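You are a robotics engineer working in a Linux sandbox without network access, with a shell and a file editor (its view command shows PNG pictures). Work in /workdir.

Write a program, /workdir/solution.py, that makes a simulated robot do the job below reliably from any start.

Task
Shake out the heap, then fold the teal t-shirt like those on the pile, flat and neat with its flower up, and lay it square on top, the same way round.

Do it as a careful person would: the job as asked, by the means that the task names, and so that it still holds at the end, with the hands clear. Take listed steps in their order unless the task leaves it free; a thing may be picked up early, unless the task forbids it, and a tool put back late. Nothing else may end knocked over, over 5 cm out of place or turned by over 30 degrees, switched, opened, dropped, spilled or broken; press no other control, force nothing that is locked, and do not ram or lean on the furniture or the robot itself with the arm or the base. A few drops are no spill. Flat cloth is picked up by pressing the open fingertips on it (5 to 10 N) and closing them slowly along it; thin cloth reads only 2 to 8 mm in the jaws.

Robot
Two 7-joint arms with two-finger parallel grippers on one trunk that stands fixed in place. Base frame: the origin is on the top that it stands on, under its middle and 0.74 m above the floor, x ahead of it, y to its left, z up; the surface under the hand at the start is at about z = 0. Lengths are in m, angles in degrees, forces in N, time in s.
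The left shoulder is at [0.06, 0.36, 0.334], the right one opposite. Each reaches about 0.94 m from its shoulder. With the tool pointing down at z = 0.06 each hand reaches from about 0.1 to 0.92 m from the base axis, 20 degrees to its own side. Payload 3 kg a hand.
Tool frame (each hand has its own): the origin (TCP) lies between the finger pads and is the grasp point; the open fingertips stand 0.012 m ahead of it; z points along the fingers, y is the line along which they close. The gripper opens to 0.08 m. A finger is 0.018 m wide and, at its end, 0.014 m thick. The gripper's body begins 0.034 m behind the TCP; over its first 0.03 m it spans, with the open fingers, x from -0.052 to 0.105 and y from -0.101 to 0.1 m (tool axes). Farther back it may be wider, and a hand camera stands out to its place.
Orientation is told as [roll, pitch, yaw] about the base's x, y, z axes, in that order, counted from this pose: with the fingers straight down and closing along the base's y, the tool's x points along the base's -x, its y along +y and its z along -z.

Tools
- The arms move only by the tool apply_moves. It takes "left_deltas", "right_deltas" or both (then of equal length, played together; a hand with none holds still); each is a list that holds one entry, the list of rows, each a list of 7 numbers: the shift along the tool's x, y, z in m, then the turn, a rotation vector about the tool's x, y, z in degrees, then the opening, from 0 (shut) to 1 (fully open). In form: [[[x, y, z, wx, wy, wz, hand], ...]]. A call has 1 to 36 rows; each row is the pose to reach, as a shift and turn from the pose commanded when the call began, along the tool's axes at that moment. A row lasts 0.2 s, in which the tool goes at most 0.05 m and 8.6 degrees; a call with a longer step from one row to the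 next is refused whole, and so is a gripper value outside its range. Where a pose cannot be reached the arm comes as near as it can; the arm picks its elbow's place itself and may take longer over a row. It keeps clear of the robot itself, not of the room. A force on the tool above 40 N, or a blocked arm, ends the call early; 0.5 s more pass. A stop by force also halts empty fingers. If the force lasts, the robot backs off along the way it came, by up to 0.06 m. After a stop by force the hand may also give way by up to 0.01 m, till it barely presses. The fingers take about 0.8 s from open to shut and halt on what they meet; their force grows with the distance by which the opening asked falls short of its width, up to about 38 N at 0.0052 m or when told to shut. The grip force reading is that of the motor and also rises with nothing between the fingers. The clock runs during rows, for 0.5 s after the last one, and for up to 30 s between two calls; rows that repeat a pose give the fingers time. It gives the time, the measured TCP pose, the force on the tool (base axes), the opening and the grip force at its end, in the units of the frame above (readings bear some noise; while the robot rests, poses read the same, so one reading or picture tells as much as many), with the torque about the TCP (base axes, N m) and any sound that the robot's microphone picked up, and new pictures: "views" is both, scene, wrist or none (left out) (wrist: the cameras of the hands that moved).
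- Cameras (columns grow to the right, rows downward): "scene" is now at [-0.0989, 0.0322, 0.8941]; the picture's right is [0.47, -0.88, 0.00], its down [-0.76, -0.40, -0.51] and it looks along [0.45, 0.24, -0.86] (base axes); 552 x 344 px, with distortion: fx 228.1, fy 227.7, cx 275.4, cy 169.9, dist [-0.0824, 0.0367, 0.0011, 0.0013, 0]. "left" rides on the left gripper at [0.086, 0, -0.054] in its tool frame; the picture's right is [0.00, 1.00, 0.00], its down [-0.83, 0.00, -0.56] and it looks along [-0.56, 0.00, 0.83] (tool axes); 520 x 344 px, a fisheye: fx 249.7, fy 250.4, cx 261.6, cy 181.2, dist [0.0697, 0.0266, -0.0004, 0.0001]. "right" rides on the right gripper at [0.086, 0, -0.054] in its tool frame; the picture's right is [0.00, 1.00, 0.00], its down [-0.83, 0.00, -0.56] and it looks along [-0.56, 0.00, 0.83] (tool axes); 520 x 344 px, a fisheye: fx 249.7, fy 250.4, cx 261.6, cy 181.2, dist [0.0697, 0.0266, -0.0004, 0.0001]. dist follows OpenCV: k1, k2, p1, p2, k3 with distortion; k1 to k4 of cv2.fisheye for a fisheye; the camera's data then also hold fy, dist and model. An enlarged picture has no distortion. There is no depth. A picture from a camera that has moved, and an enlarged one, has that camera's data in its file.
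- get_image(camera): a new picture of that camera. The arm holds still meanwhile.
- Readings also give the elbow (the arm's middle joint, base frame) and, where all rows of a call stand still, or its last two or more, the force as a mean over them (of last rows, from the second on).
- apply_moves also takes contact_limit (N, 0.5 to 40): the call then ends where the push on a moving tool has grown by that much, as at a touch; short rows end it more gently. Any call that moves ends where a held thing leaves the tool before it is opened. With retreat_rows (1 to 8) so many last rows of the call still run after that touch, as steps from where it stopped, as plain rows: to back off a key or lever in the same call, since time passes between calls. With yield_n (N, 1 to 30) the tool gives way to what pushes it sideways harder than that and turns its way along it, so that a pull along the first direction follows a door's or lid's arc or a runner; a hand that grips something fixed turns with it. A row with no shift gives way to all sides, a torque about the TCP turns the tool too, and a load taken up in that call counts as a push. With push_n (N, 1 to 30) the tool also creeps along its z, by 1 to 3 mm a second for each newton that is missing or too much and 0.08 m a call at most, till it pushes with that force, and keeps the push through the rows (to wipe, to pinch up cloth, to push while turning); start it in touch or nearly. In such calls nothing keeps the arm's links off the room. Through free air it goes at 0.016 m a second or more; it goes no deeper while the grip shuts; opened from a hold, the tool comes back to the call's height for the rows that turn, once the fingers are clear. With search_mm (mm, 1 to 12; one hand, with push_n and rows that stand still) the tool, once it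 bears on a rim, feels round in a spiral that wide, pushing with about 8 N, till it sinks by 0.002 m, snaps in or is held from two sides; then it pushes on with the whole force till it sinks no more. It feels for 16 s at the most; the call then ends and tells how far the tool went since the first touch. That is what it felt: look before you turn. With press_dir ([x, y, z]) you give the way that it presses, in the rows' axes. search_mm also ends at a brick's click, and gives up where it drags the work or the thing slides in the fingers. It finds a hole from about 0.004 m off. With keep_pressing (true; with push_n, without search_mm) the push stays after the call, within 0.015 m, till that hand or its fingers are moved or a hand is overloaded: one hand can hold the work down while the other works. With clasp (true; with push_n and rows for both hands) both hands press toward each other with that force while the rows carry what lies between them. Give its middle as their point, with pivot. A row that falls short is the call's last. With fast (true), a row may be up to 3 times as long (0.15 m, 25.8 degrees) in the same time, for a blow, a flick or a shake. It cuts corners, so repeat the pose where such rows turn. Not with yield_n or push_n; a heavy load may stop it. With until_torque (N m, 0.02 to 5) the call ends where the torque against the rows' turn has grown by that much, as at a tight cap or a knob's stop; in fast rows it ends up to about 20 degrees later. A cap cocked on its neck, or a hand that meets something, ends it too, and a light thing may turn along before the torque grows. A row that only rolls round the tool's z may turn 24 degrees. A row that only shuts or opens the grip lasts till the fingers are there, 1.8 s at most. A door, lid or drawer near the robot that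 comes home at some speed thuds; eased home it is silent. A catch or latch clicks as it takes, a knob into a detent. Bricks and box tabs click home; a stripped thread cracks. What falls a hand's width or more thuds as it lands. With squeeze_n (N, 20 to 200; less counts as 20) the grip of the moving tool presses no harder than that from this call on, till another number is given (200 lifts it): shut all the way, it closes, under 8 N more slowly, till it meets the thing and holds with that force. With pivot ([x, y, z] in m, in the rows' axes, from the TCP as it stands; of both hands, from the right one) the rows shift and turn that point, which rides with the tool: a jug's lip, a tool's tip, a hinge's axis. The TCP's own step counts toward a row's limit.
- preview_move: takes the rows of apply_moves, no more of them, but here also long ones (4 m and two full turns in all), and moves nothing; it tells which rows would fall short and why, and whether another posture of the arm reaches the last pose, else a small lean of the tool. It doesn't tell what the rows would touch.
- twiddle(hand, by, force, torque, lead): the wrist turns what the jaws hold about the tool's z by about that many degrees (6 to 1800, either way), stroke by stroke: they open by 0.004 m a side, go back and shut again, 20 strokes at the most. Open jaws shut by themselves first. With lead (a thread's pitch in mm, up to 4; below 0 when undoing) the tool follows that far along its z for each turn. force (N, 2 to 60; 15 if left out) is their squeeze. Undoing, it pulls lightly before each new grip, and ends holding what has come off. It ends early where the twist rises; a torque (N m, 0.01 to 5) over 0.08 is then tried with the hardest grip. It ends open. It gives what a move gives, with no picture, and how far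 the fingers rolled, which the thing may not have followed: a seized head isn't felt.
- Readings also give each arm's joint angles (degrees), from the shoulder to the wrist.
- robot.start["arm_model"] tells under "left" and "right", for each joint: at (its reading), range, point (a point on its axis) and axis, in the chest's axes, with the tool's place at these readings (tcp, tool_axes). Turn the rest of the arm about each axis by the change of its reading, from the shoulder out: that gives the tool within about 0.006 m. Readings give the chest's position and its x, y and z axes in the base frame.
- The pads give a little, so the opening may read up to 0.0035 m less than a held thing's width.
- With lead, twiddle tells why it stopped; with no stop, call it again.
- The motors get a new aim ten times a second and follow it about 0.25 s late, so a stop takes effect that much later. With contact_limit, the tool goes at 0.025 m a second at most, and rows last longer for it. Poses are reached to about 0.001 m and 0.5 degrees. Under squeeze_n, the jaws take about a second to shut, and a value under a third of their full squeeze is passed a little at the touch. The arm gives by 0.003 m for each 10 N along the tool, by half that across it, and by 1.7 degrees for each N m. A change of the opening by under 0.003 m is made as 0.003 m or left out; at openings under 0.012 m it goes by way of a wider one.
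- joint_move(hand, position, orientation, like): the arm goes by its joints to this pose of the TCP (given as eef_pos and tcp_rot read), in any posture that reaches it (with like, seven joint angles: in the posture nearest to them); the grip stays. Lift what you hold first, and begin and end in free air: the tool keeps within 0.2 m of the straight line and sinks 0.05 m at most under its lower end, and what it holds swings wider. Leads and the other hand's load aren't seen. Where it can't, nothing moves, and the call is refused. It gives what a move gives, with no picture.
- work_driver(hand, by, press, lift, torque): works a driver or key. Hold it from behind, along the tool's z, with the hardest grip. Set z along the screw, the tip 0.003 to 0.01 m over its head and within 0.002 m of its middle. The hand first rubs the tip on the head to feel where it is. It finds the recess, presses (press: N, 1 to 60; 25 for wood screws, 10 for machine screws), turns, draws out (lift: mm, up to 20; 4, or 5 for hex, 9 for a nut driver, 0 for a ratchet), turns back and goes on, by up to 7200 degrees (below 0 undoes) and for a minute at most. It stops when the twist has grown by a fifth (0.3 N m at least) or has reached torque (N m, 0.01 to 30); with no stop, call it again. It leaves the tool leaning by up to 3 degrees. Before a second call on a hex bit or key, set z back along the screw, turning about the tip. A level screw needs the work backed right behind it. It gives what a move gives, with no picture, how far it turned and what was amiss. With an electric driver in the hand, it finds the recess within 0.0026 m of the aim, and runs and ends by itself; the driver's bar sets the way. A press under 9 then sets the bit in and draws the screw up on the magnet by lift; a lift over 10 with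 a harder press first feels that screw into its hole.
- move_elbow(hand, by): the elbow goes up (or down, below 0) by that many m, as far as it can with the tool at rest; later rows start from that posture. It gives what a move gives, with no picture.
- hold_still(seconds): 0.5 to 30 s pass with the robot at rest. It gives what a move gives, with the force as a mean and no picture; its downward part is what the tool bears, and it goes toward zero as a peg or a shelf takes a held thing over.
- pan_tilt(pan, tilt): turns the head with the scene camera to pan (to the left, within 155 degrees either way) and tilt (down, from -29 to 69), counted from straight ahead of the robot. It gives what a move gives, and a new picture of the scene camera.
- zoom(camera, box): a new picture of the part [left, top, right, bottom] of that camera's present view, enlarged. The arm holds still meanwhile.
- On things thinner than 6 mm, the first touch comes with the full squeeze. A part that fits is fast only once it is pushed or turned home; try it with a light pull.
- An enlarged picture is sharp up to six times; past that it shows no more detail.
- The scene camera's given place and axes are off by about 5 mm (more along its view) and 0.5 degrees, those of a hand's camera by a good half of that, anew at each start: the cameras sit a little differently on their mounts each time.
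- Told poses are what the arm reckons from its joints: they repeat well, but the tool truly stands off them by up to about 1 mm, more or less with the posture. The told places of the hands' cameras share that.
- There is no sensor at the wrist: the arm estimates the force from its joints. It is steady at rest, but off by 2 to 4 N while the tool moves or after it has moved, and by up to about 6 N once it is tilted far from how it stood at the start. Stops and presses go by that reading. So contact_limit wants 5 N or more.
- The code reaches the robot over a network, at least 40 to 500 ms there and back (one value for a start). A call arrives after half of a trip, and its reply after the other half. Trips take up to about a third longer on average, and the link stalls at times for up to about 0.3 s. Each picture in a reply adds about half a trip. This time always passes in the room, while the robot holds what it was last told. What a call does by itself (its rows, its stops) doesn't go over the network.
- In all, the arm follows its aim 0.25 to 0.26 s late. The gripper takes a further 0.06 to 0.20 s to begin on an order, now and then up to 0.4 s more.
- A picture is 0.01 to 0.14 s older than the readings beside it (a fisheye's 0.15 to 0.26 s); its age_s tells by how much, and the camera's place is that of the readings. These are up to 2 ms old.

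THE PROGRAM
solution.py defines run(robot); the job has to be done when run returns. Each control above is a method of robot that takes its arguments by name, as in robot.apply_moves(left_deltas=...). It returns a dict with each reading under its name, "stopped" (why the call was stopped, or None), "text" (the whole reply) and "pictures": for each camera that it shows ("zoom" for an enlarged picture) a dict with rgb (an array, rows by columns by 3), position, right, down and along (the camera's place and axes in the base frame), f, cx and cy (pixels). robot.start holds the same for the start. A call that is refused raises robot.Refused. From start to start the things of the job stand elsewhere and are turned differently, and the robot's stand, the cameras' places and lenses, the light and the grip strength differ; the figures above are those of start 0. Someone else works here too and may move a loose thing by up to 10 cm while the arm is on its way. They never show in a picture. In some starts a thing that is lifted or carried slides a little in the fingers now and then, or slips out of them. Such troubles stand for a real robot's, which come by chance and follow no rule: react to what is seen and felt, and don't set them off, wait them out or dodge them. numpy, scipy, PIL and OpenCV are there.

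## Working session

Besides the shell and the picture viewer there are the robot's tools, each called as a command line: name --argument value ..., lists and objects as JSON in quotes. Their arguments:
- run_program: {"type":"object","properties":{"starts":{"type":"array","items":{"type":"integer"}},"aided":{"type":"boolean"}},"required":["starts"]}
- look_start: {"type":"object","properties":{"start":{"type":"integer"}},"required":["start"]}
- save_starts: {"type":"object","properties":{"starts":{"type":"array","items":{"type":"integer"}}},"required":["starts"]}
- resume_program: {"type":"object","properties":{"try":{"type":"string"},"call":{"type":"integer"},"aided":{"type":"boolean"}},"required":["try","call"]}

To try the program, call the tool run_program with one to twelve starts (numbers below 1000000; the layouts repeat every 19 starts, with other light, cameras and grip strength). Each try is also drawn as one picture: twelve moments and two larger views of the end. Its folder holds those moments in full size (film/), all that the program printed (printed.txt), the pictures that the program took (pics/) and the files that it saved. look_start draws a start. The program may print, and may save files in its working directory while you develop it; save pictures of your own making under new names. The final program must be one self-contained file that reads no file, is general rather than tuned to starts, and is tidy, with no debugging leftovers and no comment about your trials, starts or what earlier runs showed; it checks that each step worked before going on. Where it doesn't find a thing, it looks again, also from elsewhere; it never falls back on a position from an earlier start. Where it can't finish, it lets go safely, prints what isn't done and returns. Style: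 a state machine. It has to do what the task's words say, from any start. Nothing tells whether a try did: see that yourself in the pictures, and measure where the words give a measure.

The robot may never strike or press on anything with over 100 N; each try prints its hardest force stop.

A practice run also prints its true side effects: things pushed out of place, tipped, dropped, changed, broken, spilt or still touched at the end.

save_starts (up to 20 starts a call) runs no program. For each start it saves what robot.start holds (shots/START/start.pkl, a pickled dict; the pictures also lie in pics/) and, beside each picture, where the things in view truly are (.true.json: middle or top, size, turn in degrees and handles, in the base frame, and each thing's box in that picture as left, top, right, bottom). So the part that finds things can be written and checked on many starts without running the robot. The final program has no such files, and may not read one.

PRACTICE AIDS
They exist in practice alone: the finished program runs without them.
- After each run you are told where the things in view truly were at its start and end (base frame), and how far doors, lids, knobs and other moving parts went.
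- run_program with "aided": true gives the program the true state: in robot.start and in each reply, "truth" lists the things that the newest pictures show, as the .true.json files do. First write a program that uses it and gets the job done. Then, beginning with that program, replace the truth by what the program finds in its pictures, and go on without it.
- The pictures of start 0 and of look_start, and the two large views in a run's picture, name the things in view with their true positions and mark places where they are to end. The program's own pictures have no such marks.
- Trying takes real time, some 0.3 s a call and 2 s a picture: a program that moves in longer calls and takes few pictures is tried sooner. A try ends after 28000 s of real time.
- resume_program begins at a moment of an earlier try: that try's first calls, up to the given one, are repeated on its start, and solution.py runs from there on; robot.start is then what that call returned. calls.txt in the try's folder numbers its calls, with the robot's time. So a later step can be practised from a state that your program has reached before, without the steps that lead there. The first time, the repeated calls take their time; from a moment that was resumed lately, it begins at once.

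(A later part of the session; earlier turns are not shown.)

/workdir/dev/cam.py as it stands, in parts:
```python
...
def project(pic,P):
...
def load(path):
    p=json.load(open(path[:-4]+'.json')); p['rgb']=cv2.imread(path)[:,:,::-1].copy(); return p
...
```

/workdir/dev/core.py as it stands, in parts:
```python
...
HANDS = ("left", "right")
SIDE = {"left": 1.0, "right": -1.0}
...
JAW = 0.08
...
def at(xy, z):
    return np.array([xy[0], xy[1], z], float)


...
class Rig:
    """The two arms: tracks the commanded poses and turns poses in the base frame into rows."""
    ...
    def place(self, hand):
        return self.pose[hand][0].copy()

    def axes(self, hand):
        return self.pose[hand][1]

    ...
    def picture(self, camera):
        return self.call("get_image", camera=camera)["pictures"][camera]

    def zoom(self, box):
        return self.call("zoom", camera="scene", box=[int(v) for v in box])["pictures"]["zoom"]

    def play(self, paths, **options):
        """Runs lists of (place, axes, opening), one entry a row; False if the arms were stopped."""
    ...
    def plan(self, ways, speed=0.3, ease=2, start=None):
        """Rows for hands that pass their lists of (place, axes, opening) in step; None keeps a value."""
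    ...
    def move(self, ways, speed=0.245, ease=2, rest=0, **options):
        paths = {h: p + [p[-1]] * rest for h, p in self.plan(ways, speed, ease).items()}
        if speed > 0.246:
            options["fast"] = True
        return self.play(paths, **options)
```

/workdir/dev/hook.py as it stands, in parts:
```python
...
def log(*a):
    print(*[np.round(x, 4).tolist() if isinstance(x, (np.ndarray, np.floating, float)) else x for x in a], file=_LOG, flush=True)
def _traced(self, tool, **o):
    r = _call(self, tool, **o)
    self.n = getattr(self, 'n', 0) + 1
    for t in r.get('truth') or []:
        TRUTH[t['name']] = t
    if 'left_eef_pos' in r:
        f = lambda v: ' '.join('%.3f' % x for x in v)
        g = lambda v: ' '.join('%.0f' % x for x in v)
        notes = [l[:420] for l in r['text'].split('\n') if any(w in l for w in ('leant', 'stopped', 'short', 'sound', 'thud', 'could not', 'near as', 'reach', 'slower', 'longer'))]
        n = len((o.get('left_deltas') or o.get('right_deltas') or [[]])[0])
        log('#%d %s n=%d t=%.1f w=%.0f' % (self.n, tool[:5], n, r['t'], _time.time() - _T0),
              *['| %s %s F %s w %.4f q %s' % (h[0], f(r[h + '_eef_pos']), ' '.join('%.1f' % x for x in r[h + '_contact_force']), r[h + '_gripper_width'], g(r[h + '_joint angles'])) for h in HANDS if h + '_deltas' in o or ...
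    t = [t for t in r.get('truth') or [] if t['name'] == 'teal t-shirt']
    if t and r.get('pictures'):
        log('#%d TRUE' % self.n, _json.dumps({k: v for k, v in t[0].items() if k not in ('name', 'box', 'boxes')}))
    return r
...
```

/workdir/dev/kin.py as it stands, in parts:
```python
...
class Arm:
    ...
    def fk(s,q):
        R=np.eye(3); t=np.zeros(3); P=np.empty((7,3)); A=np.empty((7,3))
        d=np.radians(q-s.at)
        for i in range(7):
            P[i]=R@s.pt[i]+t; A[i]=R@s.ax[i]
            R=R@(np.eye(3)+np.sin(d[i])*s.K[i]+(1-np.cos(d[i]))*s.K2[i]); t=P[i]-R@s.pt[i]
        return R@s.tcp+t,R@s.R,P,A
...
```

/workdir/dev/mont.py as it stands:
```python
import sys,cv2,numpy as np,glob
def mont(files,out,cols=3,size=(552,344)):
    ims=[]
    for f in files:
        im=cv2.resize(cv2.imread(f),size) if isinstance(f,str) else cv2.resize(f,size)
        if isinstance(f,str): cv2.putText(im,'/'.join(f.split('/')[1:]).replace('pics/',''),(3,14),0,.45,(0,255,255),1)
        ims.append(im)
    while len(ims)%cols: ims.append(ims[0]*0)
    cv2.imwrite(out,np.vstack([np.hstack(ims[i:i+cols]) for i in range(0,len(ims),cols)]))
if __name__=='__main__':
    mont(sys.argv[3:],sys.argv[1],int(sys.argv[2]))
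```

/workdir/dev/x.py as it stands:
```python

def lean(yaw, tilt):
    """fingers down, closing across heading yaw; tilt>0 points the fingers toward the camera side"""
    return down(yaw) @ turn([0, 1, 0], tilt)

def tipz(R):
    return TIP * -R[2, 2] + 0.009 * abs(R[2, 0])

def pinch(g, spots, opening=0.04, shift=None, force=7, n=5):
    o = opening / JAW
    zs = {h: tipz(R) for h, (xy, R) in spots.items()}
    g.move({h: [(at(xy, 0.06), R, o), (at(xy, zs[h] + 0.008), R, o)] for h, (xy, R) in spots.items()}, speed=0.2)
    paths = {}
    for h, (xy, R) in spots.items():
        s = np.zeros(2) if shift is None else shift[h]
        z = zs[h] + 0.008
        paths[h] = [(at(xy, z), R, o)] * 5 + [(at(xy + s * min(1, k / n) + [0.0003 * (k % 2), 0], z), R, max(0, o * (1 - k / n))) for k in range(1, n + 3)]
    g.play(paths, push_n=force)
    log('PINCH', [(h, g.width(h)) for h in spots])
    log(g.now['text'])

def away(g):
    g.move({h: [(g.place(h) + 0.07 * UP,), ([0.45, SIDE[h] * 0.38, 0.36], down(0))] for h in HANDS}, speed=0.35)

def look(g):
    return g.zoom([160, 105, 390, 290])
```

View /workdir/runs/008_start3/film.png

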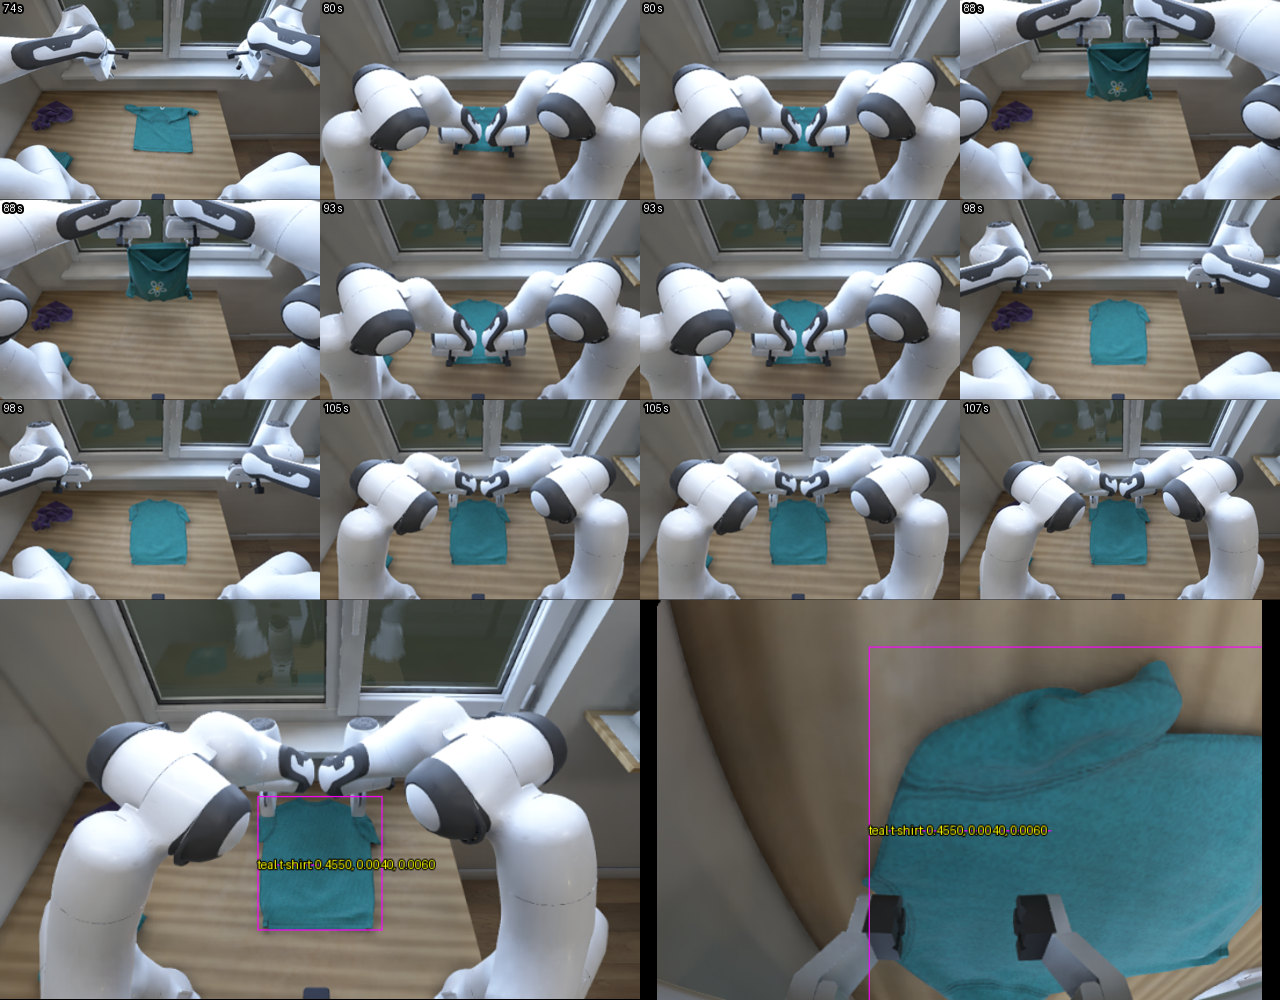

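```bash
cd /workdir; cat > /tmp/a.py <<'E'
import pickle,numpy as np,sys
sys.path.insert(0,'dev')
from kin import *
np.set_printoptions(precision=3,suppress=True,linewidth=160)
s=pickle.load(open('shots/3/start.pkl','rb'))
print([k for k in s])
for h in ('left','right'):
    a=Arm(s,h); print(h,a.lo,a.hi)
    p,R,P,A=a.fk(np.zeros(7)); print(P);print(A);print(p);print(R)
E
python3 /tmp/a.py; cat runs/007_start3/pics/055_zoom.json
```

```text
['stopped', 'text', 't', 'left_eef_pos', 'left_tcp_rot', 'left_contact_force', 'left_torque', 'left_gripper_width', 'left_finger_force', 'left_joint angles', 'left_elbow', 'right_eef_pos', 'right_tcp_rot', 'right_contact_force', 'right_torque', 'right_gripper_width', 'right_finger_force', 'right_joint angles', 'right_elbow', 'chest position', 'chest axes', 'head pan, tilt', 'pictures', 'arm_model']
left [-164.  -99. -164.    6. -164.  -33. -209.] [164.  99. 164. 174. 164. 179. 119.]
[[ 0.06   0.36   0.334]
 [ 0.06   0.36   0.334]
 [ 0.06   0.36   0.65 ]
 [ 0.143  0.36   0.65 ]
 [ 0.06   0.36   1.034]
 [ 0.06   0.36   1.034]
 [-0.028  0.36   1.141]]
[[ 0.  0. -1.]
 [-0.  1.  0.]
 [-0.  0. -1.]
 [-0.  1. -0.]
 [-0. -0. -1.]
 [-0.  1. -0.]
 [ 0. -0. -1.]]
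[-0.028  0.36   1.241]
[[ 1. -0. -0.]
 [ 0.  1.  0.]
 [ 0. -0.  1.]]
right [-164.  -99. -164.    6. -164.  -33. -209.] [164.  99. 164. 174. 164. 179. 119.]
[[ 0.06  -0.36   0.334]
 [ 0.06  -0.36   0.334]
 [ 0.06  -0.36   0.65 ]
 [ 0.142 -0.36   0.65 ]
 [ 0.06  -0.36   1.034]
 [ 0.06  -0.36   1.034]
 [-0.028 -0.36   1.141]]
[[ 0.  0.  1.]
 [ 0.  1.  0.]
 [-0. -0.  1.]
 [-0.  1.  0.]
 [-0. -0.  1.]
 [ 0.  1.  0.]
 [ 0. -0.  1.]]
[-0.028 -0.36   1.241]
[[ 1.  0.  0.]
 [-0.  1. -0.]
 [-0.  0.  1.]]
{"position": [-0.0809, -0.0001, 0.9063], "right": [-0.0013, -1.0, 0.0], "down": [-0.7671, 0.001, -0.6415], "along": [0.6415, -0.0009, -0.7671], "f": 601.8, "cx": 277.3, "cy": 142.4, "age_s": 0.019}
```

```bash
cd /workdir; cat > dev/balls.py <<'E'
import numpy as np
from kin import *
# link, ahead, inward, up, radius in the upright posture
BALLS=np.array([
 (1,0,-0.07,0.334,0.062),(2,0,0.07,0.334,0.062),(2,0,0,0.45,0.06),(2,0,0,0.52,0.06),
 (3,0,0,0.58,0.058),(3,0.082,0.055,0.65,0.058),(4,0.082,-0.055,0.65,0.058),(4,0,0,0.73,0.06),
 (5,0,0,0.81,0.058),(5,0,0.045,0.86,0.05),(5,0,0.08,0.91,0.035),(5,0,0.09,0.97,0.035),(5,0,0.075,1.034,0.052),
 (6,0,0,1.034,0.05),(6,-0.088,0,0.995,0.05),(6,-0.088,0,1.05,0.05),(7,-0.088,0,1.11,0.047),
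 (7,-0.088,0.075,1.178,0.033),(7,-0.088,-0.075,1.178,0.033),(7,-0.088,0.028,1.175,0.035),(7,-0.088,-0.028,1.175,0.035),(7,-0.002,0,1.18,0.025)])
def frames(a,q):
    R=np.eye(3); t=np.zeros(3); out=[(R,t)]
    d=np.radians(q-a.at)
    for i in range(7):
        P=R@a.pt[i]+t
        R=R@(np.eye(3)+np.sin(d[i])*a.K[i]+(1-np.cos(d[i]))*a.K2[i]); t=P-R@a.pt[i]; out.append((R,t))
    return out
def balls(a,h,q):
    s=1 if h=='left' else -1
    F0=frames(a,np.zeros(7)); F=frames(a,np.array(q,float)); out=[]
    for l,x,y,z,r in BALLS:
        l=int(l); p=np.array([0.06+x,s*(0.36-y),z]); p=F0[l][0].T@(p-F0[l][1]); out.append(np.r_[F[l][0]@p+F[l][1],r])
    return np.array(out)
E
cat > /tmp/a.py <<'E'
import pickle,numpy as np,sys,cv2
sys.path.insert(0,'dev')
from balls import *
from cam import *
np.set_printoptions(precision=3,suppress=True,linewidth=160)
s=pickle.load(open('shots/3/start.pkl','rb'))
A={h:Arm(s,h) for h in ('left','right')}
def show(pic,qs,k=2):
    im=cv2.resize(pic['rgb'],None,fx=k,fy=k,interpolation=cv2.INTER_CUBIC)
    B={}
    for h,q in qs.items():
        B[h]=balls(A[h],h,q)
        for b in B[h]:
            d=b[:3]-pic['position']; n=np.linalg.norm(d); d=d/n; u=np.cross(d,[0,0,1.]); u/=np.linalg.norm(u); v=np.cross(d,u)
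            t=np.linspace(0,2*np.pi,30)[:,None]
            uv=project(pic,b[:3]+b[3]*(np.cos(t)*u+np.sin(t)*v))
            cv2.polylines(im,[((uv+.5)*k-.5).clip(-5000,5000).astype(np.int32)],True,(255,0,0),1)
    D=np.linalg.norm(B['left'][:,None,:3]-B['right'][None,:,:3],axis=2)-B['left'][:,None,3]-B['right'][None,:,3]
    print(D.min(),np.unravel_index(D.argmin(),D.shape))
    return im
a=show(load('runs/007_start3/pics/055_zoom.png'),{'left':[69,22,-22,149,45,28,5],'right':[57,18,-14,156,41,22,3]})
b=show(load('runs/007_start3/pics/058_zoom.png'),{'left':[66,-4,-39,98,-2,86,27],'right':[51,-4,-25,98,-1,86,26]})
show(load('runs/007_start3/pics/058_zoom.png'),{'left':[61,33,-37,120,33,37,-89],'right':[44,29,-19,119,16,35,-76]})
show(load('runs/007_start3/pics/058_zoom.png'),{'left':[73,17,-23,157,48,35,4],'right':[54,15,-6,158,40,32,9]})
cv2.imwrite('pics/m.png',np.vstack([a,b])[:,:,::-1])
print(balls(A['right'],'right',[44,29,-19,119,16,35,-76])[-8:])
E
python3 /tmp/a.py
```

```text
0.020614445007670172 (np.int64(12), np.int64(12))
0.04286077500817888 (np.int64(17), np.int64(17))
0.017289445862729118 (np.int64(12), np.int64(12))
0.029345072231459345 (np.int64(12), np.int64(12))
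[[ 0.592 -0.115  0.339  0.05 ]
 [ 0.592 -0.115  0.284  0.05 ]
 [ 0.591 -0.115  0.224  0.047]
 [ 0.516 -0.116  0.156  0.033]
 [ 0.666 -0.116  0.155  0.033]
 [ 0.563 -0.116  0.159  0.035]
 [ 0.619 -0.116  0.159  0.035]
 [ 0.591 -0.202  0.154  0.025]]
```

View /workdir/pics/m.png

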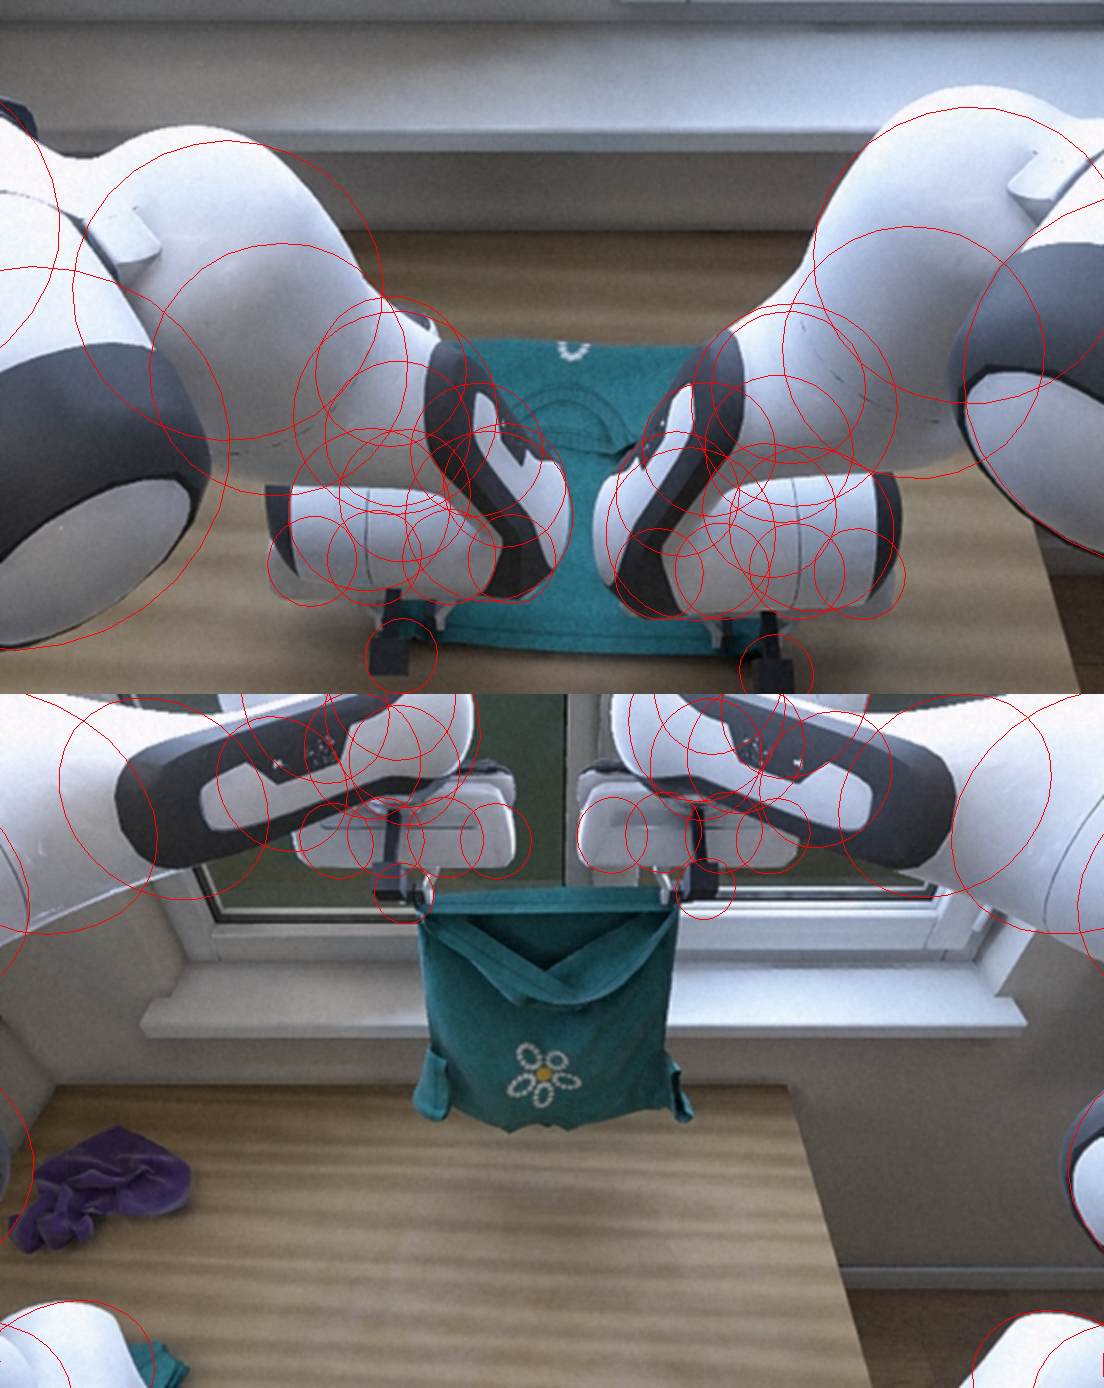

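```bash
cd /workdir; cat > dev/e6.py <<'E'

def run(robot):
    g = Rig(robot)
    C = {'left': np.array([0.605, 0.135]), 'right': np.array([0.605, -0.112])}
    Rr = {h: lean(-35 * SIDE[h], -20) for h in HANDS}
    sp = {h: (C[h], Rr[h]) for h in HANDS}
    g.move({h: (at(sp[h][0] - [0.05, 0], 0.12), sp[h][1], 0.5) for h in HANDS}, speed=0.35)
    pinch(g, sp)
    g.picture('left'); look(g)
    w = np.linalg.norm(sp['left'][0] - sp['right'][0]) / 2
    P = lambda h, x, z: np.array([x, SIDE[h] * w, z])
    g.move({h: [(P(h, 0.52, 0.15),), (P(h, 0.33, 0.48),)] for h in HANDS}, speed=0.24, ease=3, rest=2)
    g.zoom([76, 0, 476, 280])
    g.move({h: [(P(h, 0.24, 0.44),), (P(h, 0.25, 0.36),), (P(h, 0.48, 0.1),), (P(h, 0.6, 0.025), lean(-35 * SIDE[h], -25))] for h in HANDS}, speed=0.18, ease=3)
    look(g)
    g.move({h: (None, None, 0.4) for h in HANDS}, ease=1)
    g.move({h: (g.place(h) - 0.05 * g.axes(h)[:, 2],) for h in HANDS})
    away(g); look(g)
E
cat dev/core.py dev/hook.py dev/x.py dev/e6.py > solution.py
```

```text
(no output)
```

resume_program --try "007_start3" --call 55 --aided true

```text
start 3: the program ran to its end; ended at 130 s after 13 calls; force stops 0; side effects: none; picture: runs/009_start3/film.png
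truly, at the start (base frame, m): teal t-shirt middle [0.206, 0.091, 0.032], its own corners (two of the hem, then the upper outer ends) [[0.285, 0.095, 0.001], [0.213, 0.086, 0.001], [0.157, 0.189, 0.001], [0.261, 0.014, 0.001]], the middle of its top edge [0.122, 0.113, 0.005], 21% lying open; purple cloth middle [0.518, 0.683, 0.016], its own corners [[0.483, 0.795, 0.001], [0.429, 0.661, 0.013], [0.491, 0.526, 0.022], [0.628, 0.707, 0.001]], 37% lying open; folded teal t-shirt middle [0.182, 0.556, 0.031], turned -100.0 degrees; folded teal t-shirt middle [0.192, 0.553, 0.01], turned -102.0 degrees
truly, at the end (base frame, m): teal t-shirt middle [0.454, -0.003, 0.005], its own corners (two of the hem, then the upper outer ends) [[0.229, -0.159, 0.014], [0.231, 0.153, 0.005], [0.528, 0.171, 0.001], [0.52, -0.147, 0.001]], the middle of its top edge [0.651, 0.003, 0.002], 91% lying open
```

```bash
cd /workdir; cat > dev/last.sh <<'E'
#!/bin/bash
d=$(ls -d runs/* | tail -1); cut -c1-${2:-330} $d/log.txt; tail -1 $d/calls.txt
python3 - "$d" "${1:-3}" <<'P'
import sys,glob,os; sys.path.insert(0,'dev')
from mont import mont
f=sorted(glob.glob(sys.argv[1]+'/pics/*.png'))
mont(f[-12:],'pics/m.png',int(sys.argv[2]))
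P
E
chmod +x dev/last.sh; dev/last.sh
```

```text
#1 apply n=7 t=105.5 w=6 | l 0.555 0.135 0.120 F 1.6 -1.0 -0.1 w 0.0400 q 64 22 -33 135 62 13 -60 | r 0.556 -0.112 0.120 F -0.4 -1.7 2.0 w 0.0403 q 40 19 -8 137 38 6 -40
#2 apply n=4 t=107.8 w=44 | l 0.605 0.135 0.022 F -0.2 -1.4 0.5 w 0.0400 q 48 40 -20 118 80 13 -77 | r 0.607 -0.113 0.023 F 2.1 -0.3 0.4 w 0.0403 q 27 38 3 122 45 -0 -51
#3 apply n=12 t=112.7 w=131 | l 0.608 0.132 0.016 F -1.5 -2.2 8.1 w 0.0025 q 48 42 -19 117 80 13 -77 | r 0.610 -0.109 0.017 F -3.0 1.4 6.5 w 0.0036 q 26 40 4 120 45 -0 -51
PINCH [('left', 0.0025), ('right', 0.0036)]
t: 112.7
left_eef_pos: [0.6082, 0.1315, 0.0164]
left_tcp_rot: [-0.1, -20.0, -35.1]
left_contact_force: [-1.5, -2.2, 8.1]
left_torque: [0.02, 0.17, 0.02]
left_gripper_width: 0.0025
left_finger_force: 32.1
left_joint angles: [47.8, 41.6, -18.9, 117.2, 79.6, 12.6, -76.7]
left_elbow: [0.2601, 0.179, 0.519]
right_eef_pos: [0.6101, -0.1093, 0.017]
right_tcp_rot: [0.2, -20.1, 35.0]
right_contact_force: [-3.0, 1.4, 6.5]
right_torque: [0.21, -0.13, 0.13]
right_gripper_width: 0.0036
right_finger_force: 31.9
right_joint angles: [26.2, 39.6, 3.8, 120.5, 44.9, -0.1, -51.3]
right_elbow: [0.2951, -0.2379, 0.525]
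left joints allow a turn about the tool's z of: [250.0, -190.0]
right joints allow a turn about the tool's z of: [10.0, -250.0]
chest position: [-0.0001, -0.0001, 0.334]
chest axes: [[1.0, 0.0, 0.0003], [0.0, 1.0, 0.0], [-0.0003, 0.0, 1.0]]
head pan, tilt: [-0.1, 50.1]
stops so far: 1, the hardest at 40 N
#4 TRUE {"centre": [0.464, 0.006, 0.005], "corners": [[0.24, 0.141, 0.017], [0.238, -0.144, 0.012], [0.589, -0.15, 0.009], [0.587, 0.179, 0.001]], "top_z": 0.036, "own_corners": [[0.238, -0.144, 0.012], [0.246, 0.131, 0.002], [0.542, 0.156, 0.001], [0.523, -0.151, 0.001]], "lies_open": 0.87, "neck": [0.655, 0.01, 0.002]}
#5 TRUE {"centre": [0.464, 0.006, 0.005], "corners": [[0.24, 0.141, 0.017], [0.238, -0.144, 0.012], [0.589, -0.15, 0.009], [0.587, 0.179, 0.001]], "top_z": 0.036, "own_corners": [[0.238, -0.144, 0.012], [0.246, 0.131, 0.002], [0.542, 0.156, 0.001], [0.523, -0.151, 0.001]], "lies_open": 0.87, "neck": [0.655, 0.01, 0.002]}
#6 apply n=16 t=117.4 w=213 | l 0.331 0.125 0.477 F 0.8 -2.5 -0.5 w 0.0025 q 66 -52 -17 145 -21 67 23 | r 0.329 -0.121 0.477 F 0.9 1.6 -0.1 w 0.0036 q 50 -49 -5 146 -9 64 14
#7 TRUE {"centre": [0.321, -0.004, 0.324], "corners": [[0.28, -0.145, 0.156], [0.332, -0.188, 0.355], [0.36, 0.163, 0.396], [0.311, 0.174, 0.364]], "top_z": 0.481, "own_corners": [[0.275, -0.134, 0.103], [0.296, 0.133, 0.102], [0.365, 0.157, 0.4], [0.354, -0.139, 0.383]], "lies_open": 0.17, "neck": [0.375, 0.001, 0.47]}
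#8 apply n=21 t=124.0 w=317 | l 0.600 0.124 0.021 F -0.2 -3.0 -0.4 w 0.0029 q 11 39 11 129 0 -12 -17 | r 0.600 -0.124 0.022 F -1.0 1.9 1.0 w 0.0036 q 10 40 19 126 39 -11 -52
#9 TRUE {"centre": [0.454, -0.004, 0.005], "corners": [[0.23, 0.152, 0.005], [0.23, -0.16, 0.004], [0.593, -0.154, 0.01], [0.579, 0.173, 0.004]], "top_z": 0.034, "own_corners": [[0.228, -0.158, 0.014], [0.23, 0.152, 0.005], [0.528, 0.171, 0.001], [0.52, -0.148, 0.001]], "lies_open": 0.9, "neck": [0.645, -0.001, 0.016]}
#10 apply n=1 t=125.5 w=339 | l 0.600 0.126 0.021 F 0.3 -1.7 -0.4 w 0.0317 q 11 39 11 129 0 -12 -17 | r 0.601 -0.125 0.022 F 1.0 0.7 1.9 w 0.0317 q 10 40 19 126 39 -11 -52
#11 apply n=3 t=127.5 w=348 | l 0.582 0.137 0.067 F 0.8 -1.1 -0.3 w 0.0317 q 8 30 14 136 -0 -9 -16 | r 0.583 -0.137 0.067 F -0.3 1.0 1.4 w 0.0317 q 9 30 20 133 40 -9 -52
#12 apply n=8 t=129.8 w=351 | l 0.449 0.382 0.357 F -0.2 -0.9 0.7 w 0.0317 q -20 -30 15 144 8 66 -10 | r 0.447 -0.379 0.358 F 0.5 -1.9 -0.3 w 0.0317 q 16 -31 -16 144 -9 66 6
#13 TRUE {"centre": [0.454, -0.003, 0.005], "corners": [[0.231, 0.153, 0.005], [0.231, -0.16, 0.004], [0.607, -0.15, 0.002], [0.579, 0.18, 0.004]], "top_z": 0.033, "own_corners": [[0.229, -0.159, 0.014], [0.231, 0.153, 0.005], [0.528, 0.171, 0.001], [0.52, -0.147, 0.001]], "lies_open": 0.91, "neck": [0.651, 0.003, 0.002]}
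68 129.9 s zoom
```

View /workdir/pics/m.png

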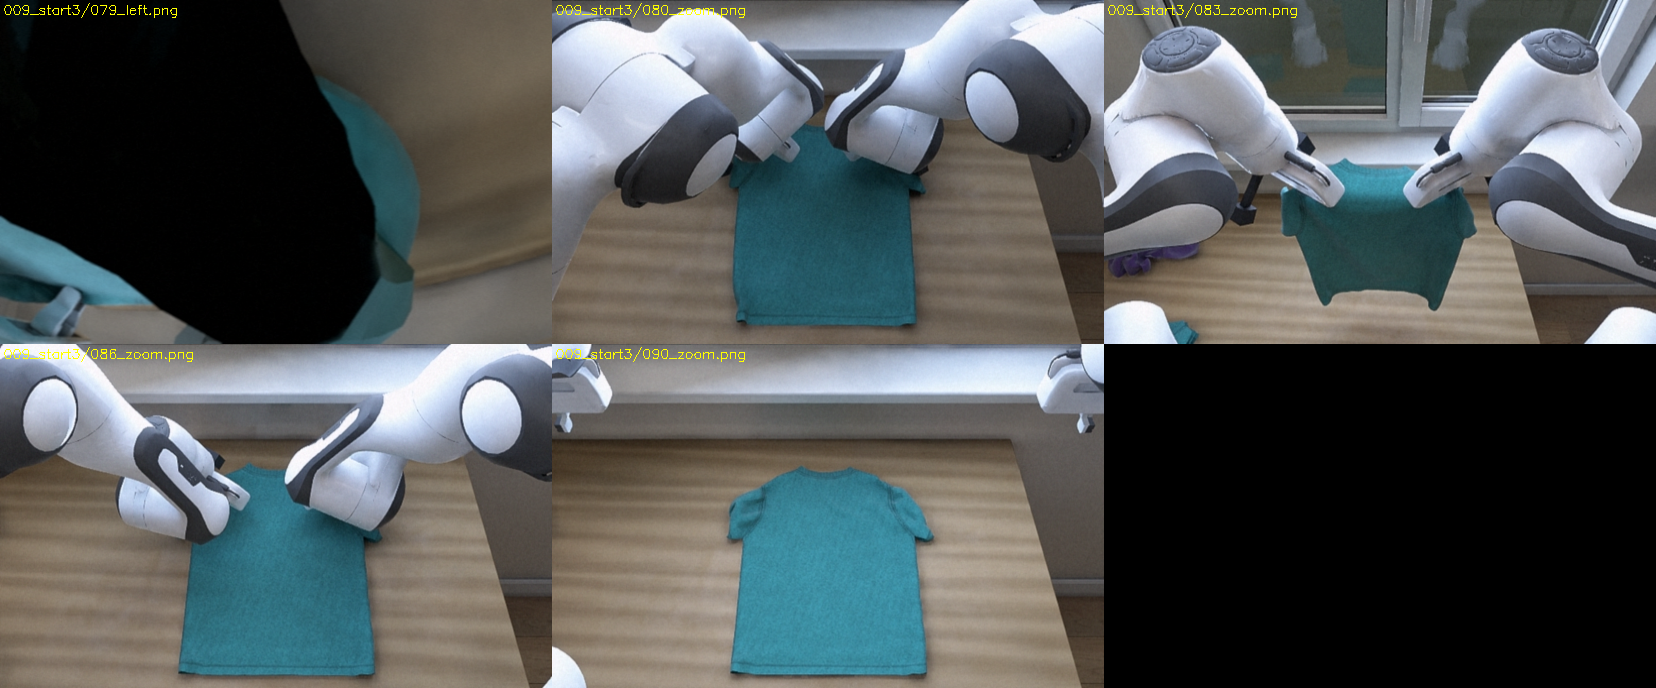

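```bash
cd /workdir; sed -i "/log(g.now\['text'\])/d" dev/x.py; cat >> dev/x.py <<'E'

def arc(a, b, R, top, low=0.025, R2=None):
    out = []
    for s in (0.15, 0.35, 0.6, 0.85, 1.0):
        z = low * s + 0.014 * (1 - s) + top * math.sin(math.pi * s) ** 0.8
        out.append((at(np.add(a, (0.5 - 0.5 * math.cos(math.pi * s)) * np.subtract(b, a)), z if s < 1 else low), R))
    return out
E
cat > dev/e7.py <<'E'

def side(g, spots, ends, tops, shift=None, opening=0.035):
    g.move({h: (at(spots[h][0] - [0.02, 0], 0.2), spots[h][1], opening / JAW) for h in HANDS}, speed=0.35)
    pinch(g, spots, opening, shift, n=4)
    g.move({h: arc(g.place(h)[:2], ends[h], spots[h][1], tops[h]) for h in HANDS}, speed=0.15)
    g.move({h: (None, None, 0.35) for h in HANDS}, ease=1, views='wrist')
    g.move({h: (g.place(h) + [-0.02, 0, 0.06],) for h in HANDS})
    away(g); look(g)

def run(robot):
    g = Rig(robot)
    side(g, {'left': (np.array([0.56, 0.17]), lean(-90, 0)), 'right': (np.array([0.255, 0.143]), lean(90, 0))},
         {'left': [0.56, 0.005], 'right': [0.255, 0.028]}, {'left': 0.06, 'right': 0.04})
    side(g, {'right': (np.array([0.575, -0.16]), lean(0, 0)), 'left': (np.array([0.245, -0.15]), lean(0, 0))},
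         {'right': [0.575, -0.015], 'left': [0.245, -0.04]}, {'right': 0.06, 'left': 0.04}, {h: np.array([0, 0.012]) for h in HANDS})
    g.move({'left': ([0.40, 0.0, 0.25], lean(0, 0), 1.0)}, speed=0.35); g.picture('left')
    away(g)
E
cat dev/core.py dev/hook.py dev/x.py dev/e7.py > solution.py
```

```text
(no output)
```

resume_program --try "009_start3" --call 68 --aided true

```text
start 3: the program ran to its end; ended at 175 s after 19 calls; force stops 0; side effects: none; picture: runs/010_start3/film.png
truly, at the start (base frame, m): teal t-shirt middle [0.206, 0.091, 0.032], its own corners (two of the hem, then the upper outer ends) [[0.285, 0.095, 0.001], [0.213, 0.086, 0.001], [0.157, 0.189, 0.001], [0.261, 0.014, 0.001]], the middle of its top edge [0.122, 0.113, 0.005], 21% lying open; purple cloth middle [0.518, 0.683, 0.016], its own corners [[0.483, 0.795, 0.001], [0.429, 0.661, 0.013], [0.491, 0.526, 0.022], [0.628, 0.707, 0.001]], 37% lying open; folded teal t-shirt middle [0.182, 0.556, 0.031], turned -100.0 degrees; folded teal t-shirt middle [0.192, 0.553, 0.01], turned -102.0 degrees
truly, at the end (base frame, m): teal t-shirt middle [0.448, -0.012, 0.011], its own corners (two of the hem, then the upper outer ends) [[0.228, -0.019, 0.021], [0.241, 0.038, 0.01], [0.536, 0.024, 0.009], [0.543, -0.057, 0.011]], the middle of its top edge [0.642, 0.008, 0.002], 39% lying open
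```

```bash
cd /workdir; dev/last.sh
```

```text
#1 apply n=10 t=132.7 w=325 | l 0.541 0.170 0.200 F 0.2 -0.1 0.6 w 0.0346 q -2 6 23 133 -3 42 -66 | r 0.235 0.143 0.199 F -1.6 -0.1 0.6 w 0.0346 q 55 8 16 130 -4 43 -16
#2 apply n=6 t=134.6 w=335 | l 0.561 0.170 0.020 F 1.5 -0.7 2.0 w 0.0346 q 5 33 13 127 -20 22 -55 | r 0.255 0.141 0.019 F -2.6 0.3 1.2 w 0.0346 q 59 33 8 127 -12 21 -13
#3 apply n=11 t=138.2 w=394 | l 0.561 0.169 0.017 F -2.7 -1.1 7.1 w 0.0043 q 5 34 13 127 -20 22 -55 | r 0.256 0.143 0.015 F -1.1 0.3 7.0 w 0.0032 q 60 33 7 126 -12 21 -12
PINCH [('left', 0.0043), ('right', 0.0032)]
#4 apply n=9 t=140.7 w=436 | l 0.560 0.006 0.023 F -2.0 0.2 3.3 w 0.0043 q 19 41 16 110 -20 31 -42 | r 0.254 0.027 0.023 F 1.4 -0.2 3.2 w 0.0032 q 54 23 7 147 -14 11 -16
#5 apply n=1 t=146.3 w=544 | l 0.560 0.006 0.023 F 0.8 -0.4 2.5 w 0.0284 q 19 41 16 110 -20 31 -42 | r 0.255 0.027 0.023 F -1.7 1.2 1.3 w 0.0284 q 54 23 7 147 -14 11 -16
#5 TRUE {"centre": [0.449, -0.038, 0.007], "corners": [[0.233, 0.042, 0.009], [0.228, -0.16, 0.013], [0.606, -0.142, 0.004], [0.654, 0.055, 0.011]], "top_z": 0.029, "own_corners": [[0.228, -0.16, 0.013], [0.254, 0.041, 0.009], [0.541, 0.022, 0.006], [0.519, -0.148, 0.001]], "lies_open": 0.61, "neck": [0.64, 0.011, 0.002]}
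#6 apply n=3 t=147.7 w=565 | l 0.540 0.006 0.083 F 0.0 -0.1 0.7 w 0.0284 q 18 32 19 116 -17 34 -42 | r 0.234 0.027 0.082 F -1.3 0.6 -0.2 w 0.0284 q 51 11 14 151 -8 18 -18
#7 apply n=10 t=150.4 w=573 | l 0.449 0.380 0.357 F 0.4 0.0 1.2 w 0.0284 q -9 -29 5 144 3 65 -6 | r 0.453 -0.381 0.356 F -1.4 -0.1 -0.8 w 0.0284 q 7 -28 -9 143 -4 66 0
#8 TRUE {"centre": [0.449, -0.038, 0.008], "corners": [[0.231, 0.043, 0.009], [0.228, -0.16, 0.013], [0.606, -0.142, 0.004], [0.653, 0.056, 0.01]], "top_z": 0.037, "own_corners": [[0.228, -0.16, 0.013], [0.249, 0.042, 0.01], [0.541, 0.024, 0.009], [0.519, -0.148, 0.001]], "lies_open": 0.61, "neck": [0.639, 0.012, 0.002]}
#9 apply n=10 t=153.3 w=578 | l 0.224 -0.149 0.198 F 1.0 -1.1 0.7 w 0.0356 q 17 15 56 129 -18 45 85 | r 0.556 -0.160 0.195 F -1.5 -0.8 1.8 w 0.0353 q 17 9 5 129 -1 42 22
#10 apply n=6 t=155.1 w=582 | l 0.245 -0.149 0.017 F -0.1 -0.6 2.3 w 0.0356 q 34 40 32 124 -45 29 101 | r 0.575 -0.161 0.016 F -0.8 -0.6 4.2 w 0.0353 q 18 34 3 124 -4 22 23
#11 apply n=11 t=158.0 w=627 | l 0.245 -0.139 0.014 F 1.0 -1.6 7.5 w 0.0032 q 34 39 31 125 -46 27 101 | r 0.576 -0.148 0.016 F -1.0 -3.4 6.8 w 0.0032 q 19 35 2 123 -4 23 25
PINCH [('right', 0.0032), ('left', 0.0032)]
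#12 apply n=8 t=160.2 w=676 | l 0.245 -0.039 0.023 F 0.3 -0.8 1.9 w 0.0032 q 27 28 30 143 -48 18 100 | r 0.575 -0.015 0.024 F -0.5 -2.2 4.4 w 0.0029 q 30 40 4 110 -4 30 36
#13 apply n=1 t=165.9 w=766 | l 0.245 -0.039 0.023 F 0.3 -0.6 1.5 w 0.0281 q 27 28 30 143 -48 18 100 | r 0.574 -0.015 0.023 F -1.8 -0.5 1.9 w 0.0281 q 30 40 4 110 -4 30 36
#13 TRUE {"centre": [0.449, -0.012, 0.01], "corners": [[0.226, 0.039, 0.009], [0.229, -0.089, 0.013], [0.641, -0.069, 0.006], [0.658, 0.052, 0.01]], "top_z": 0.039, "own_corners": [[0.229, -0.035, 0.03], [0.242, 0.039, 0.01], [0.536, 0.024, 0.011], [0.544, -0.057, 0.01]], "lies_open": 0.39, "neck": [0.642, 0.008, 0.002]}
#14 apply n=3 t=167.3 w=786 | l 0.225 -0.038 0.082 F 0.6 -1.0 0.7 w 0.0284 q 16 18 45 148 -34 23 92 | r 0.554 -0.015 0.083 F -0.7 0.1 1.0 w 0.0281 q 30 31 4 116 -4 33 37
#15 apply n=10 t=170.2 w=791 | l 0.450 0.380 0.358 F 0.4 -2.0 0.8 w 0.0284 q -9 -29 6 143 3 66 -6 | r 0.448 -0.380 0.356 F -0.2 0.4 -0.2 w 0.0281 q 9 -30 -11 144 -6 65 2
#16 TRUE {"centre": [0.448, -0.012, 0.011], "corners": [[0.226, 0.039, 0.009], [0.228, -0.089, 0.013], [0.637, -0.074, 0.012], [0.658, 0.052, 0.009]], "top_z": 0.045, "own_corners": [[0.228, -0.019, 0.021], [0.241, 0.038, 0.01], [0.536, 0.024, 0.009], [0.543, -0.057, 0.011]], "lies_open": 0.39, "neck": [0.642, 0.008, 0.002]}
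#17 apply n=7 t=172.6 w=795 | l 0.400 0.001 0.247 F 0.8 0.1 1.3 w 0.0799 q 4 -3 42 135 3 48 44
#18 TRUE {"centre": [0.448, -0.012, 0.011], "corners": [[0.226, 0.039, 0.009], [0.228, -0.089, 0.013], [0.637, -0.074, 0.012], [0.658, 0.052, 0.009]], "top_z": 0.045, "own_corners": [[0.228, -0.019, 0.021], [0.241, 0.038, 0.01], [0.536, 0.024, 0.009], [0.543, -0.057, 0.011]], "lies_open": 0.39, "neck": [0.642, 0.008, 0.002]}
#19 apply n=8 t=175.1 w=800 | l 0.451 0.381 0.359 F 0.0 -1.2 0.5 w 0.0799 q -10 -29 6 143 3 66 -6 | r 0.448 -0.381 0.357 F 0.3 -0.3 3.4 w 0.0281 q 10 -30 -12 144 -6 66 2
87 175.1 s apply_moves
```

View /workdir/pics/m.png

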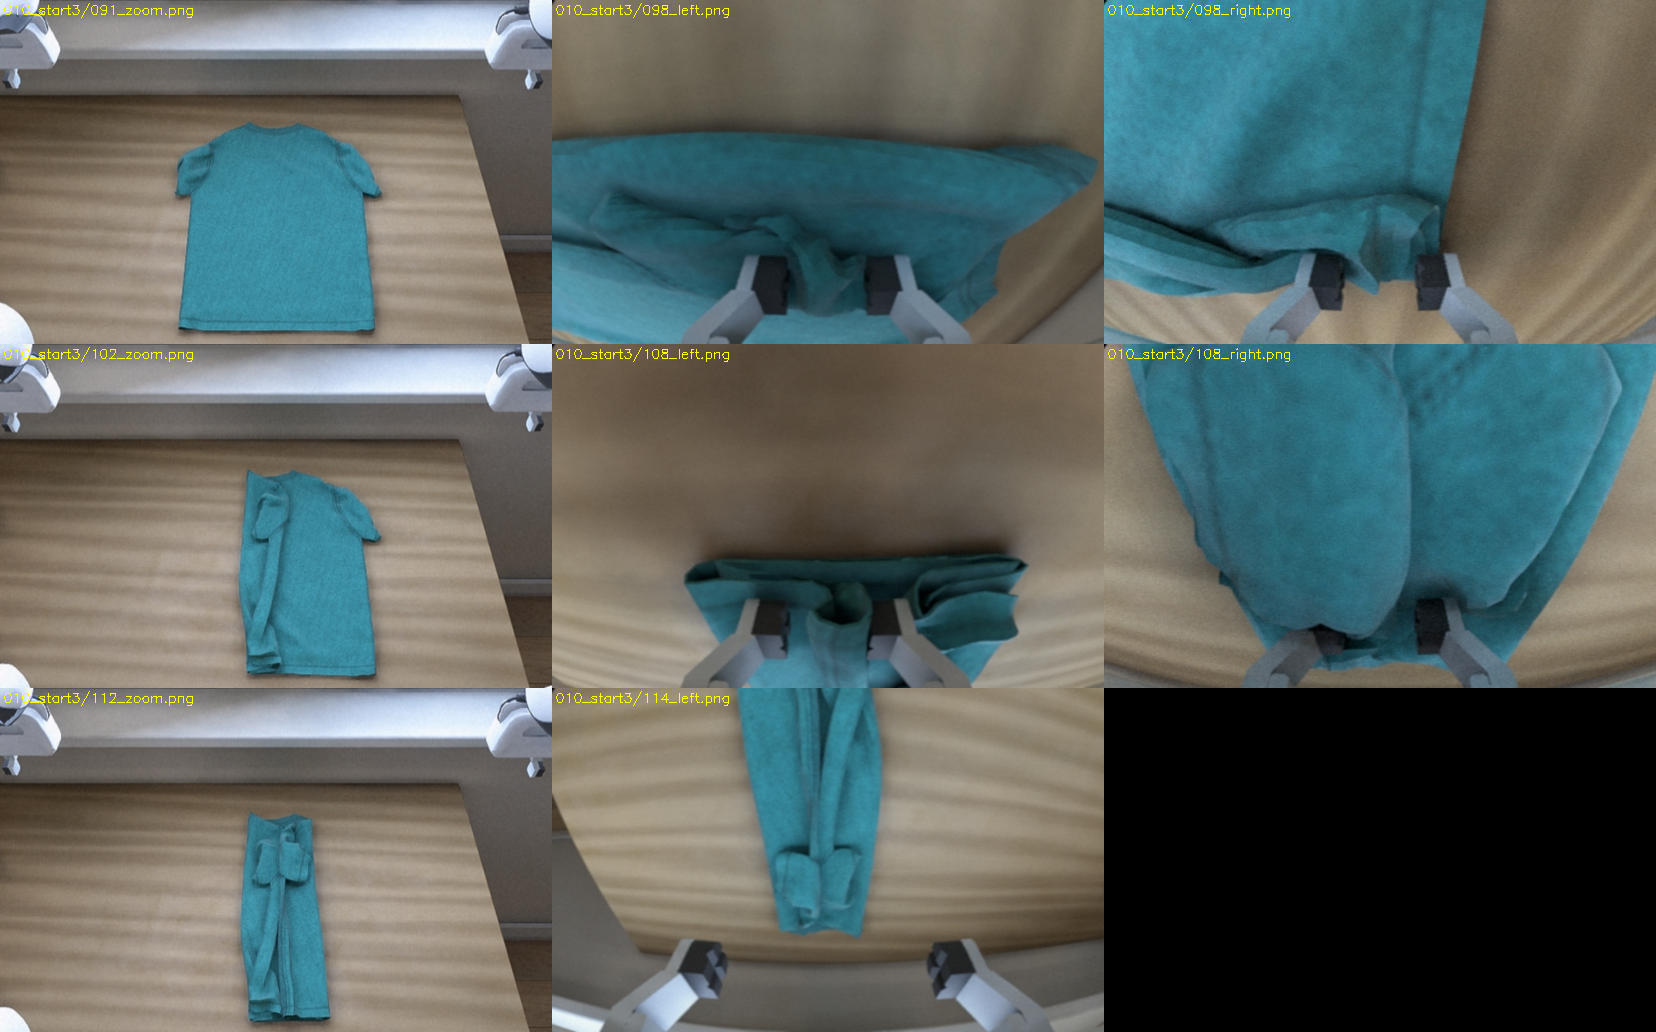

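```bash
cd /workdir; cat > dev/e8.py <<'E'

def run(robot):
    g = Rig(robot)
    g.move({'left': ([0.55, 0.24, 0.1], lean(-90, -30), 1.0), 'right': ([0.52, -0.16, 0.1], lean(0, -15), 1.0)}, speed=0.35, rest=1, views='wrist')
    C = {'left': np.array([0.585, 0.125]), 'right': np.array([0.585, -0.12])}
    Rr = {h: lean(-25 * SIDE[h], -12) for h in HANDS}
    g.move({h: [(at(C[h], 0.07), Rr[h], 0.0), (at(C[h], 0.021),)] for h in HANDS}, speed=0.2)
    def slide(d):
        p = g.plan({h: (g.place(h) + [0, d, 0],) for h in HANDS}, speed=0.12)
        g.play({h: [(g.place(h), g.axes(h), 0.)] * 2 + p[h] for h in HANDS}, push_n=4)
    slide(-0.09); look(g)
    slide(0.16); look(g)
    slide(-0.07)
    g.move({h: (g.place(h) - 0.05 * g.axes(h)[:, 2],) for h in HANDS})
    away(g); look(g)
E
cat dev/core.py dev/hook.py dev/x.py dev/e8.py > solution.py
python3 - <<'E'
s=open('/workdir/dev/hook.py').read()
s=s.replace("{k: v for k, v in t[0].items() if k not in ('name', 'box', 'boxes')}","{k: v for k, v in t[0].items() if k not in ('name', 'box', 'boxes', 'centre', 'corners')}")
open('/workdir/dev/hook.py','w').write(s)
E
```

```text
(no output)
```

resume_program --try "009_start3" --call 68 --aided true

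```text
start 3: the program ran to its end; ended at 147 s after 10 calls; force stops 0; side effects: none; picture: runs/011_start3/film.png
truly, at the start (base frame, m): teal t-shirt middle [0.206, 0.091, 0.032], its own corners (two of the hem, then the upper outer ends) [[0.285, 0.095, 0.001], [0.213, 0.086, 0.001], [0.157, 0.189, 0.001], [0.261, 0.014, 0.001]], the middle of its top edge [0.122, 0.113, 0.005], 21% lying open; purple cloth middle [0.518, 0.683, 0.016], its own corners [[0.483, 0.795, 0.001], [0.429, 0.661, 0.013], [0.491, 0.526, 0.022], [0.628, 0.707, 0.001]], 37% lying open; folded teal t-shirt middle [0.182, 0.556, 0.031], turned -100.0 degrees; folded teal t-shirt middle [0.192, 0.553, 0.01], turned -102.0 degrees
truly, at the end (base frame, m): teal t-shirt middle [0.488, 0.022, 0.006], its own corners (two of the hem, then the upper outer ends) [[0.268, -0.119, 0.015], [0.274, 0.169, 0.004], [0.579, 0.243, 0.004], [0.548, -0.131, 0.001]], the middle of its top edge [0.67, 0.008, 0.002], 86% lying open
```

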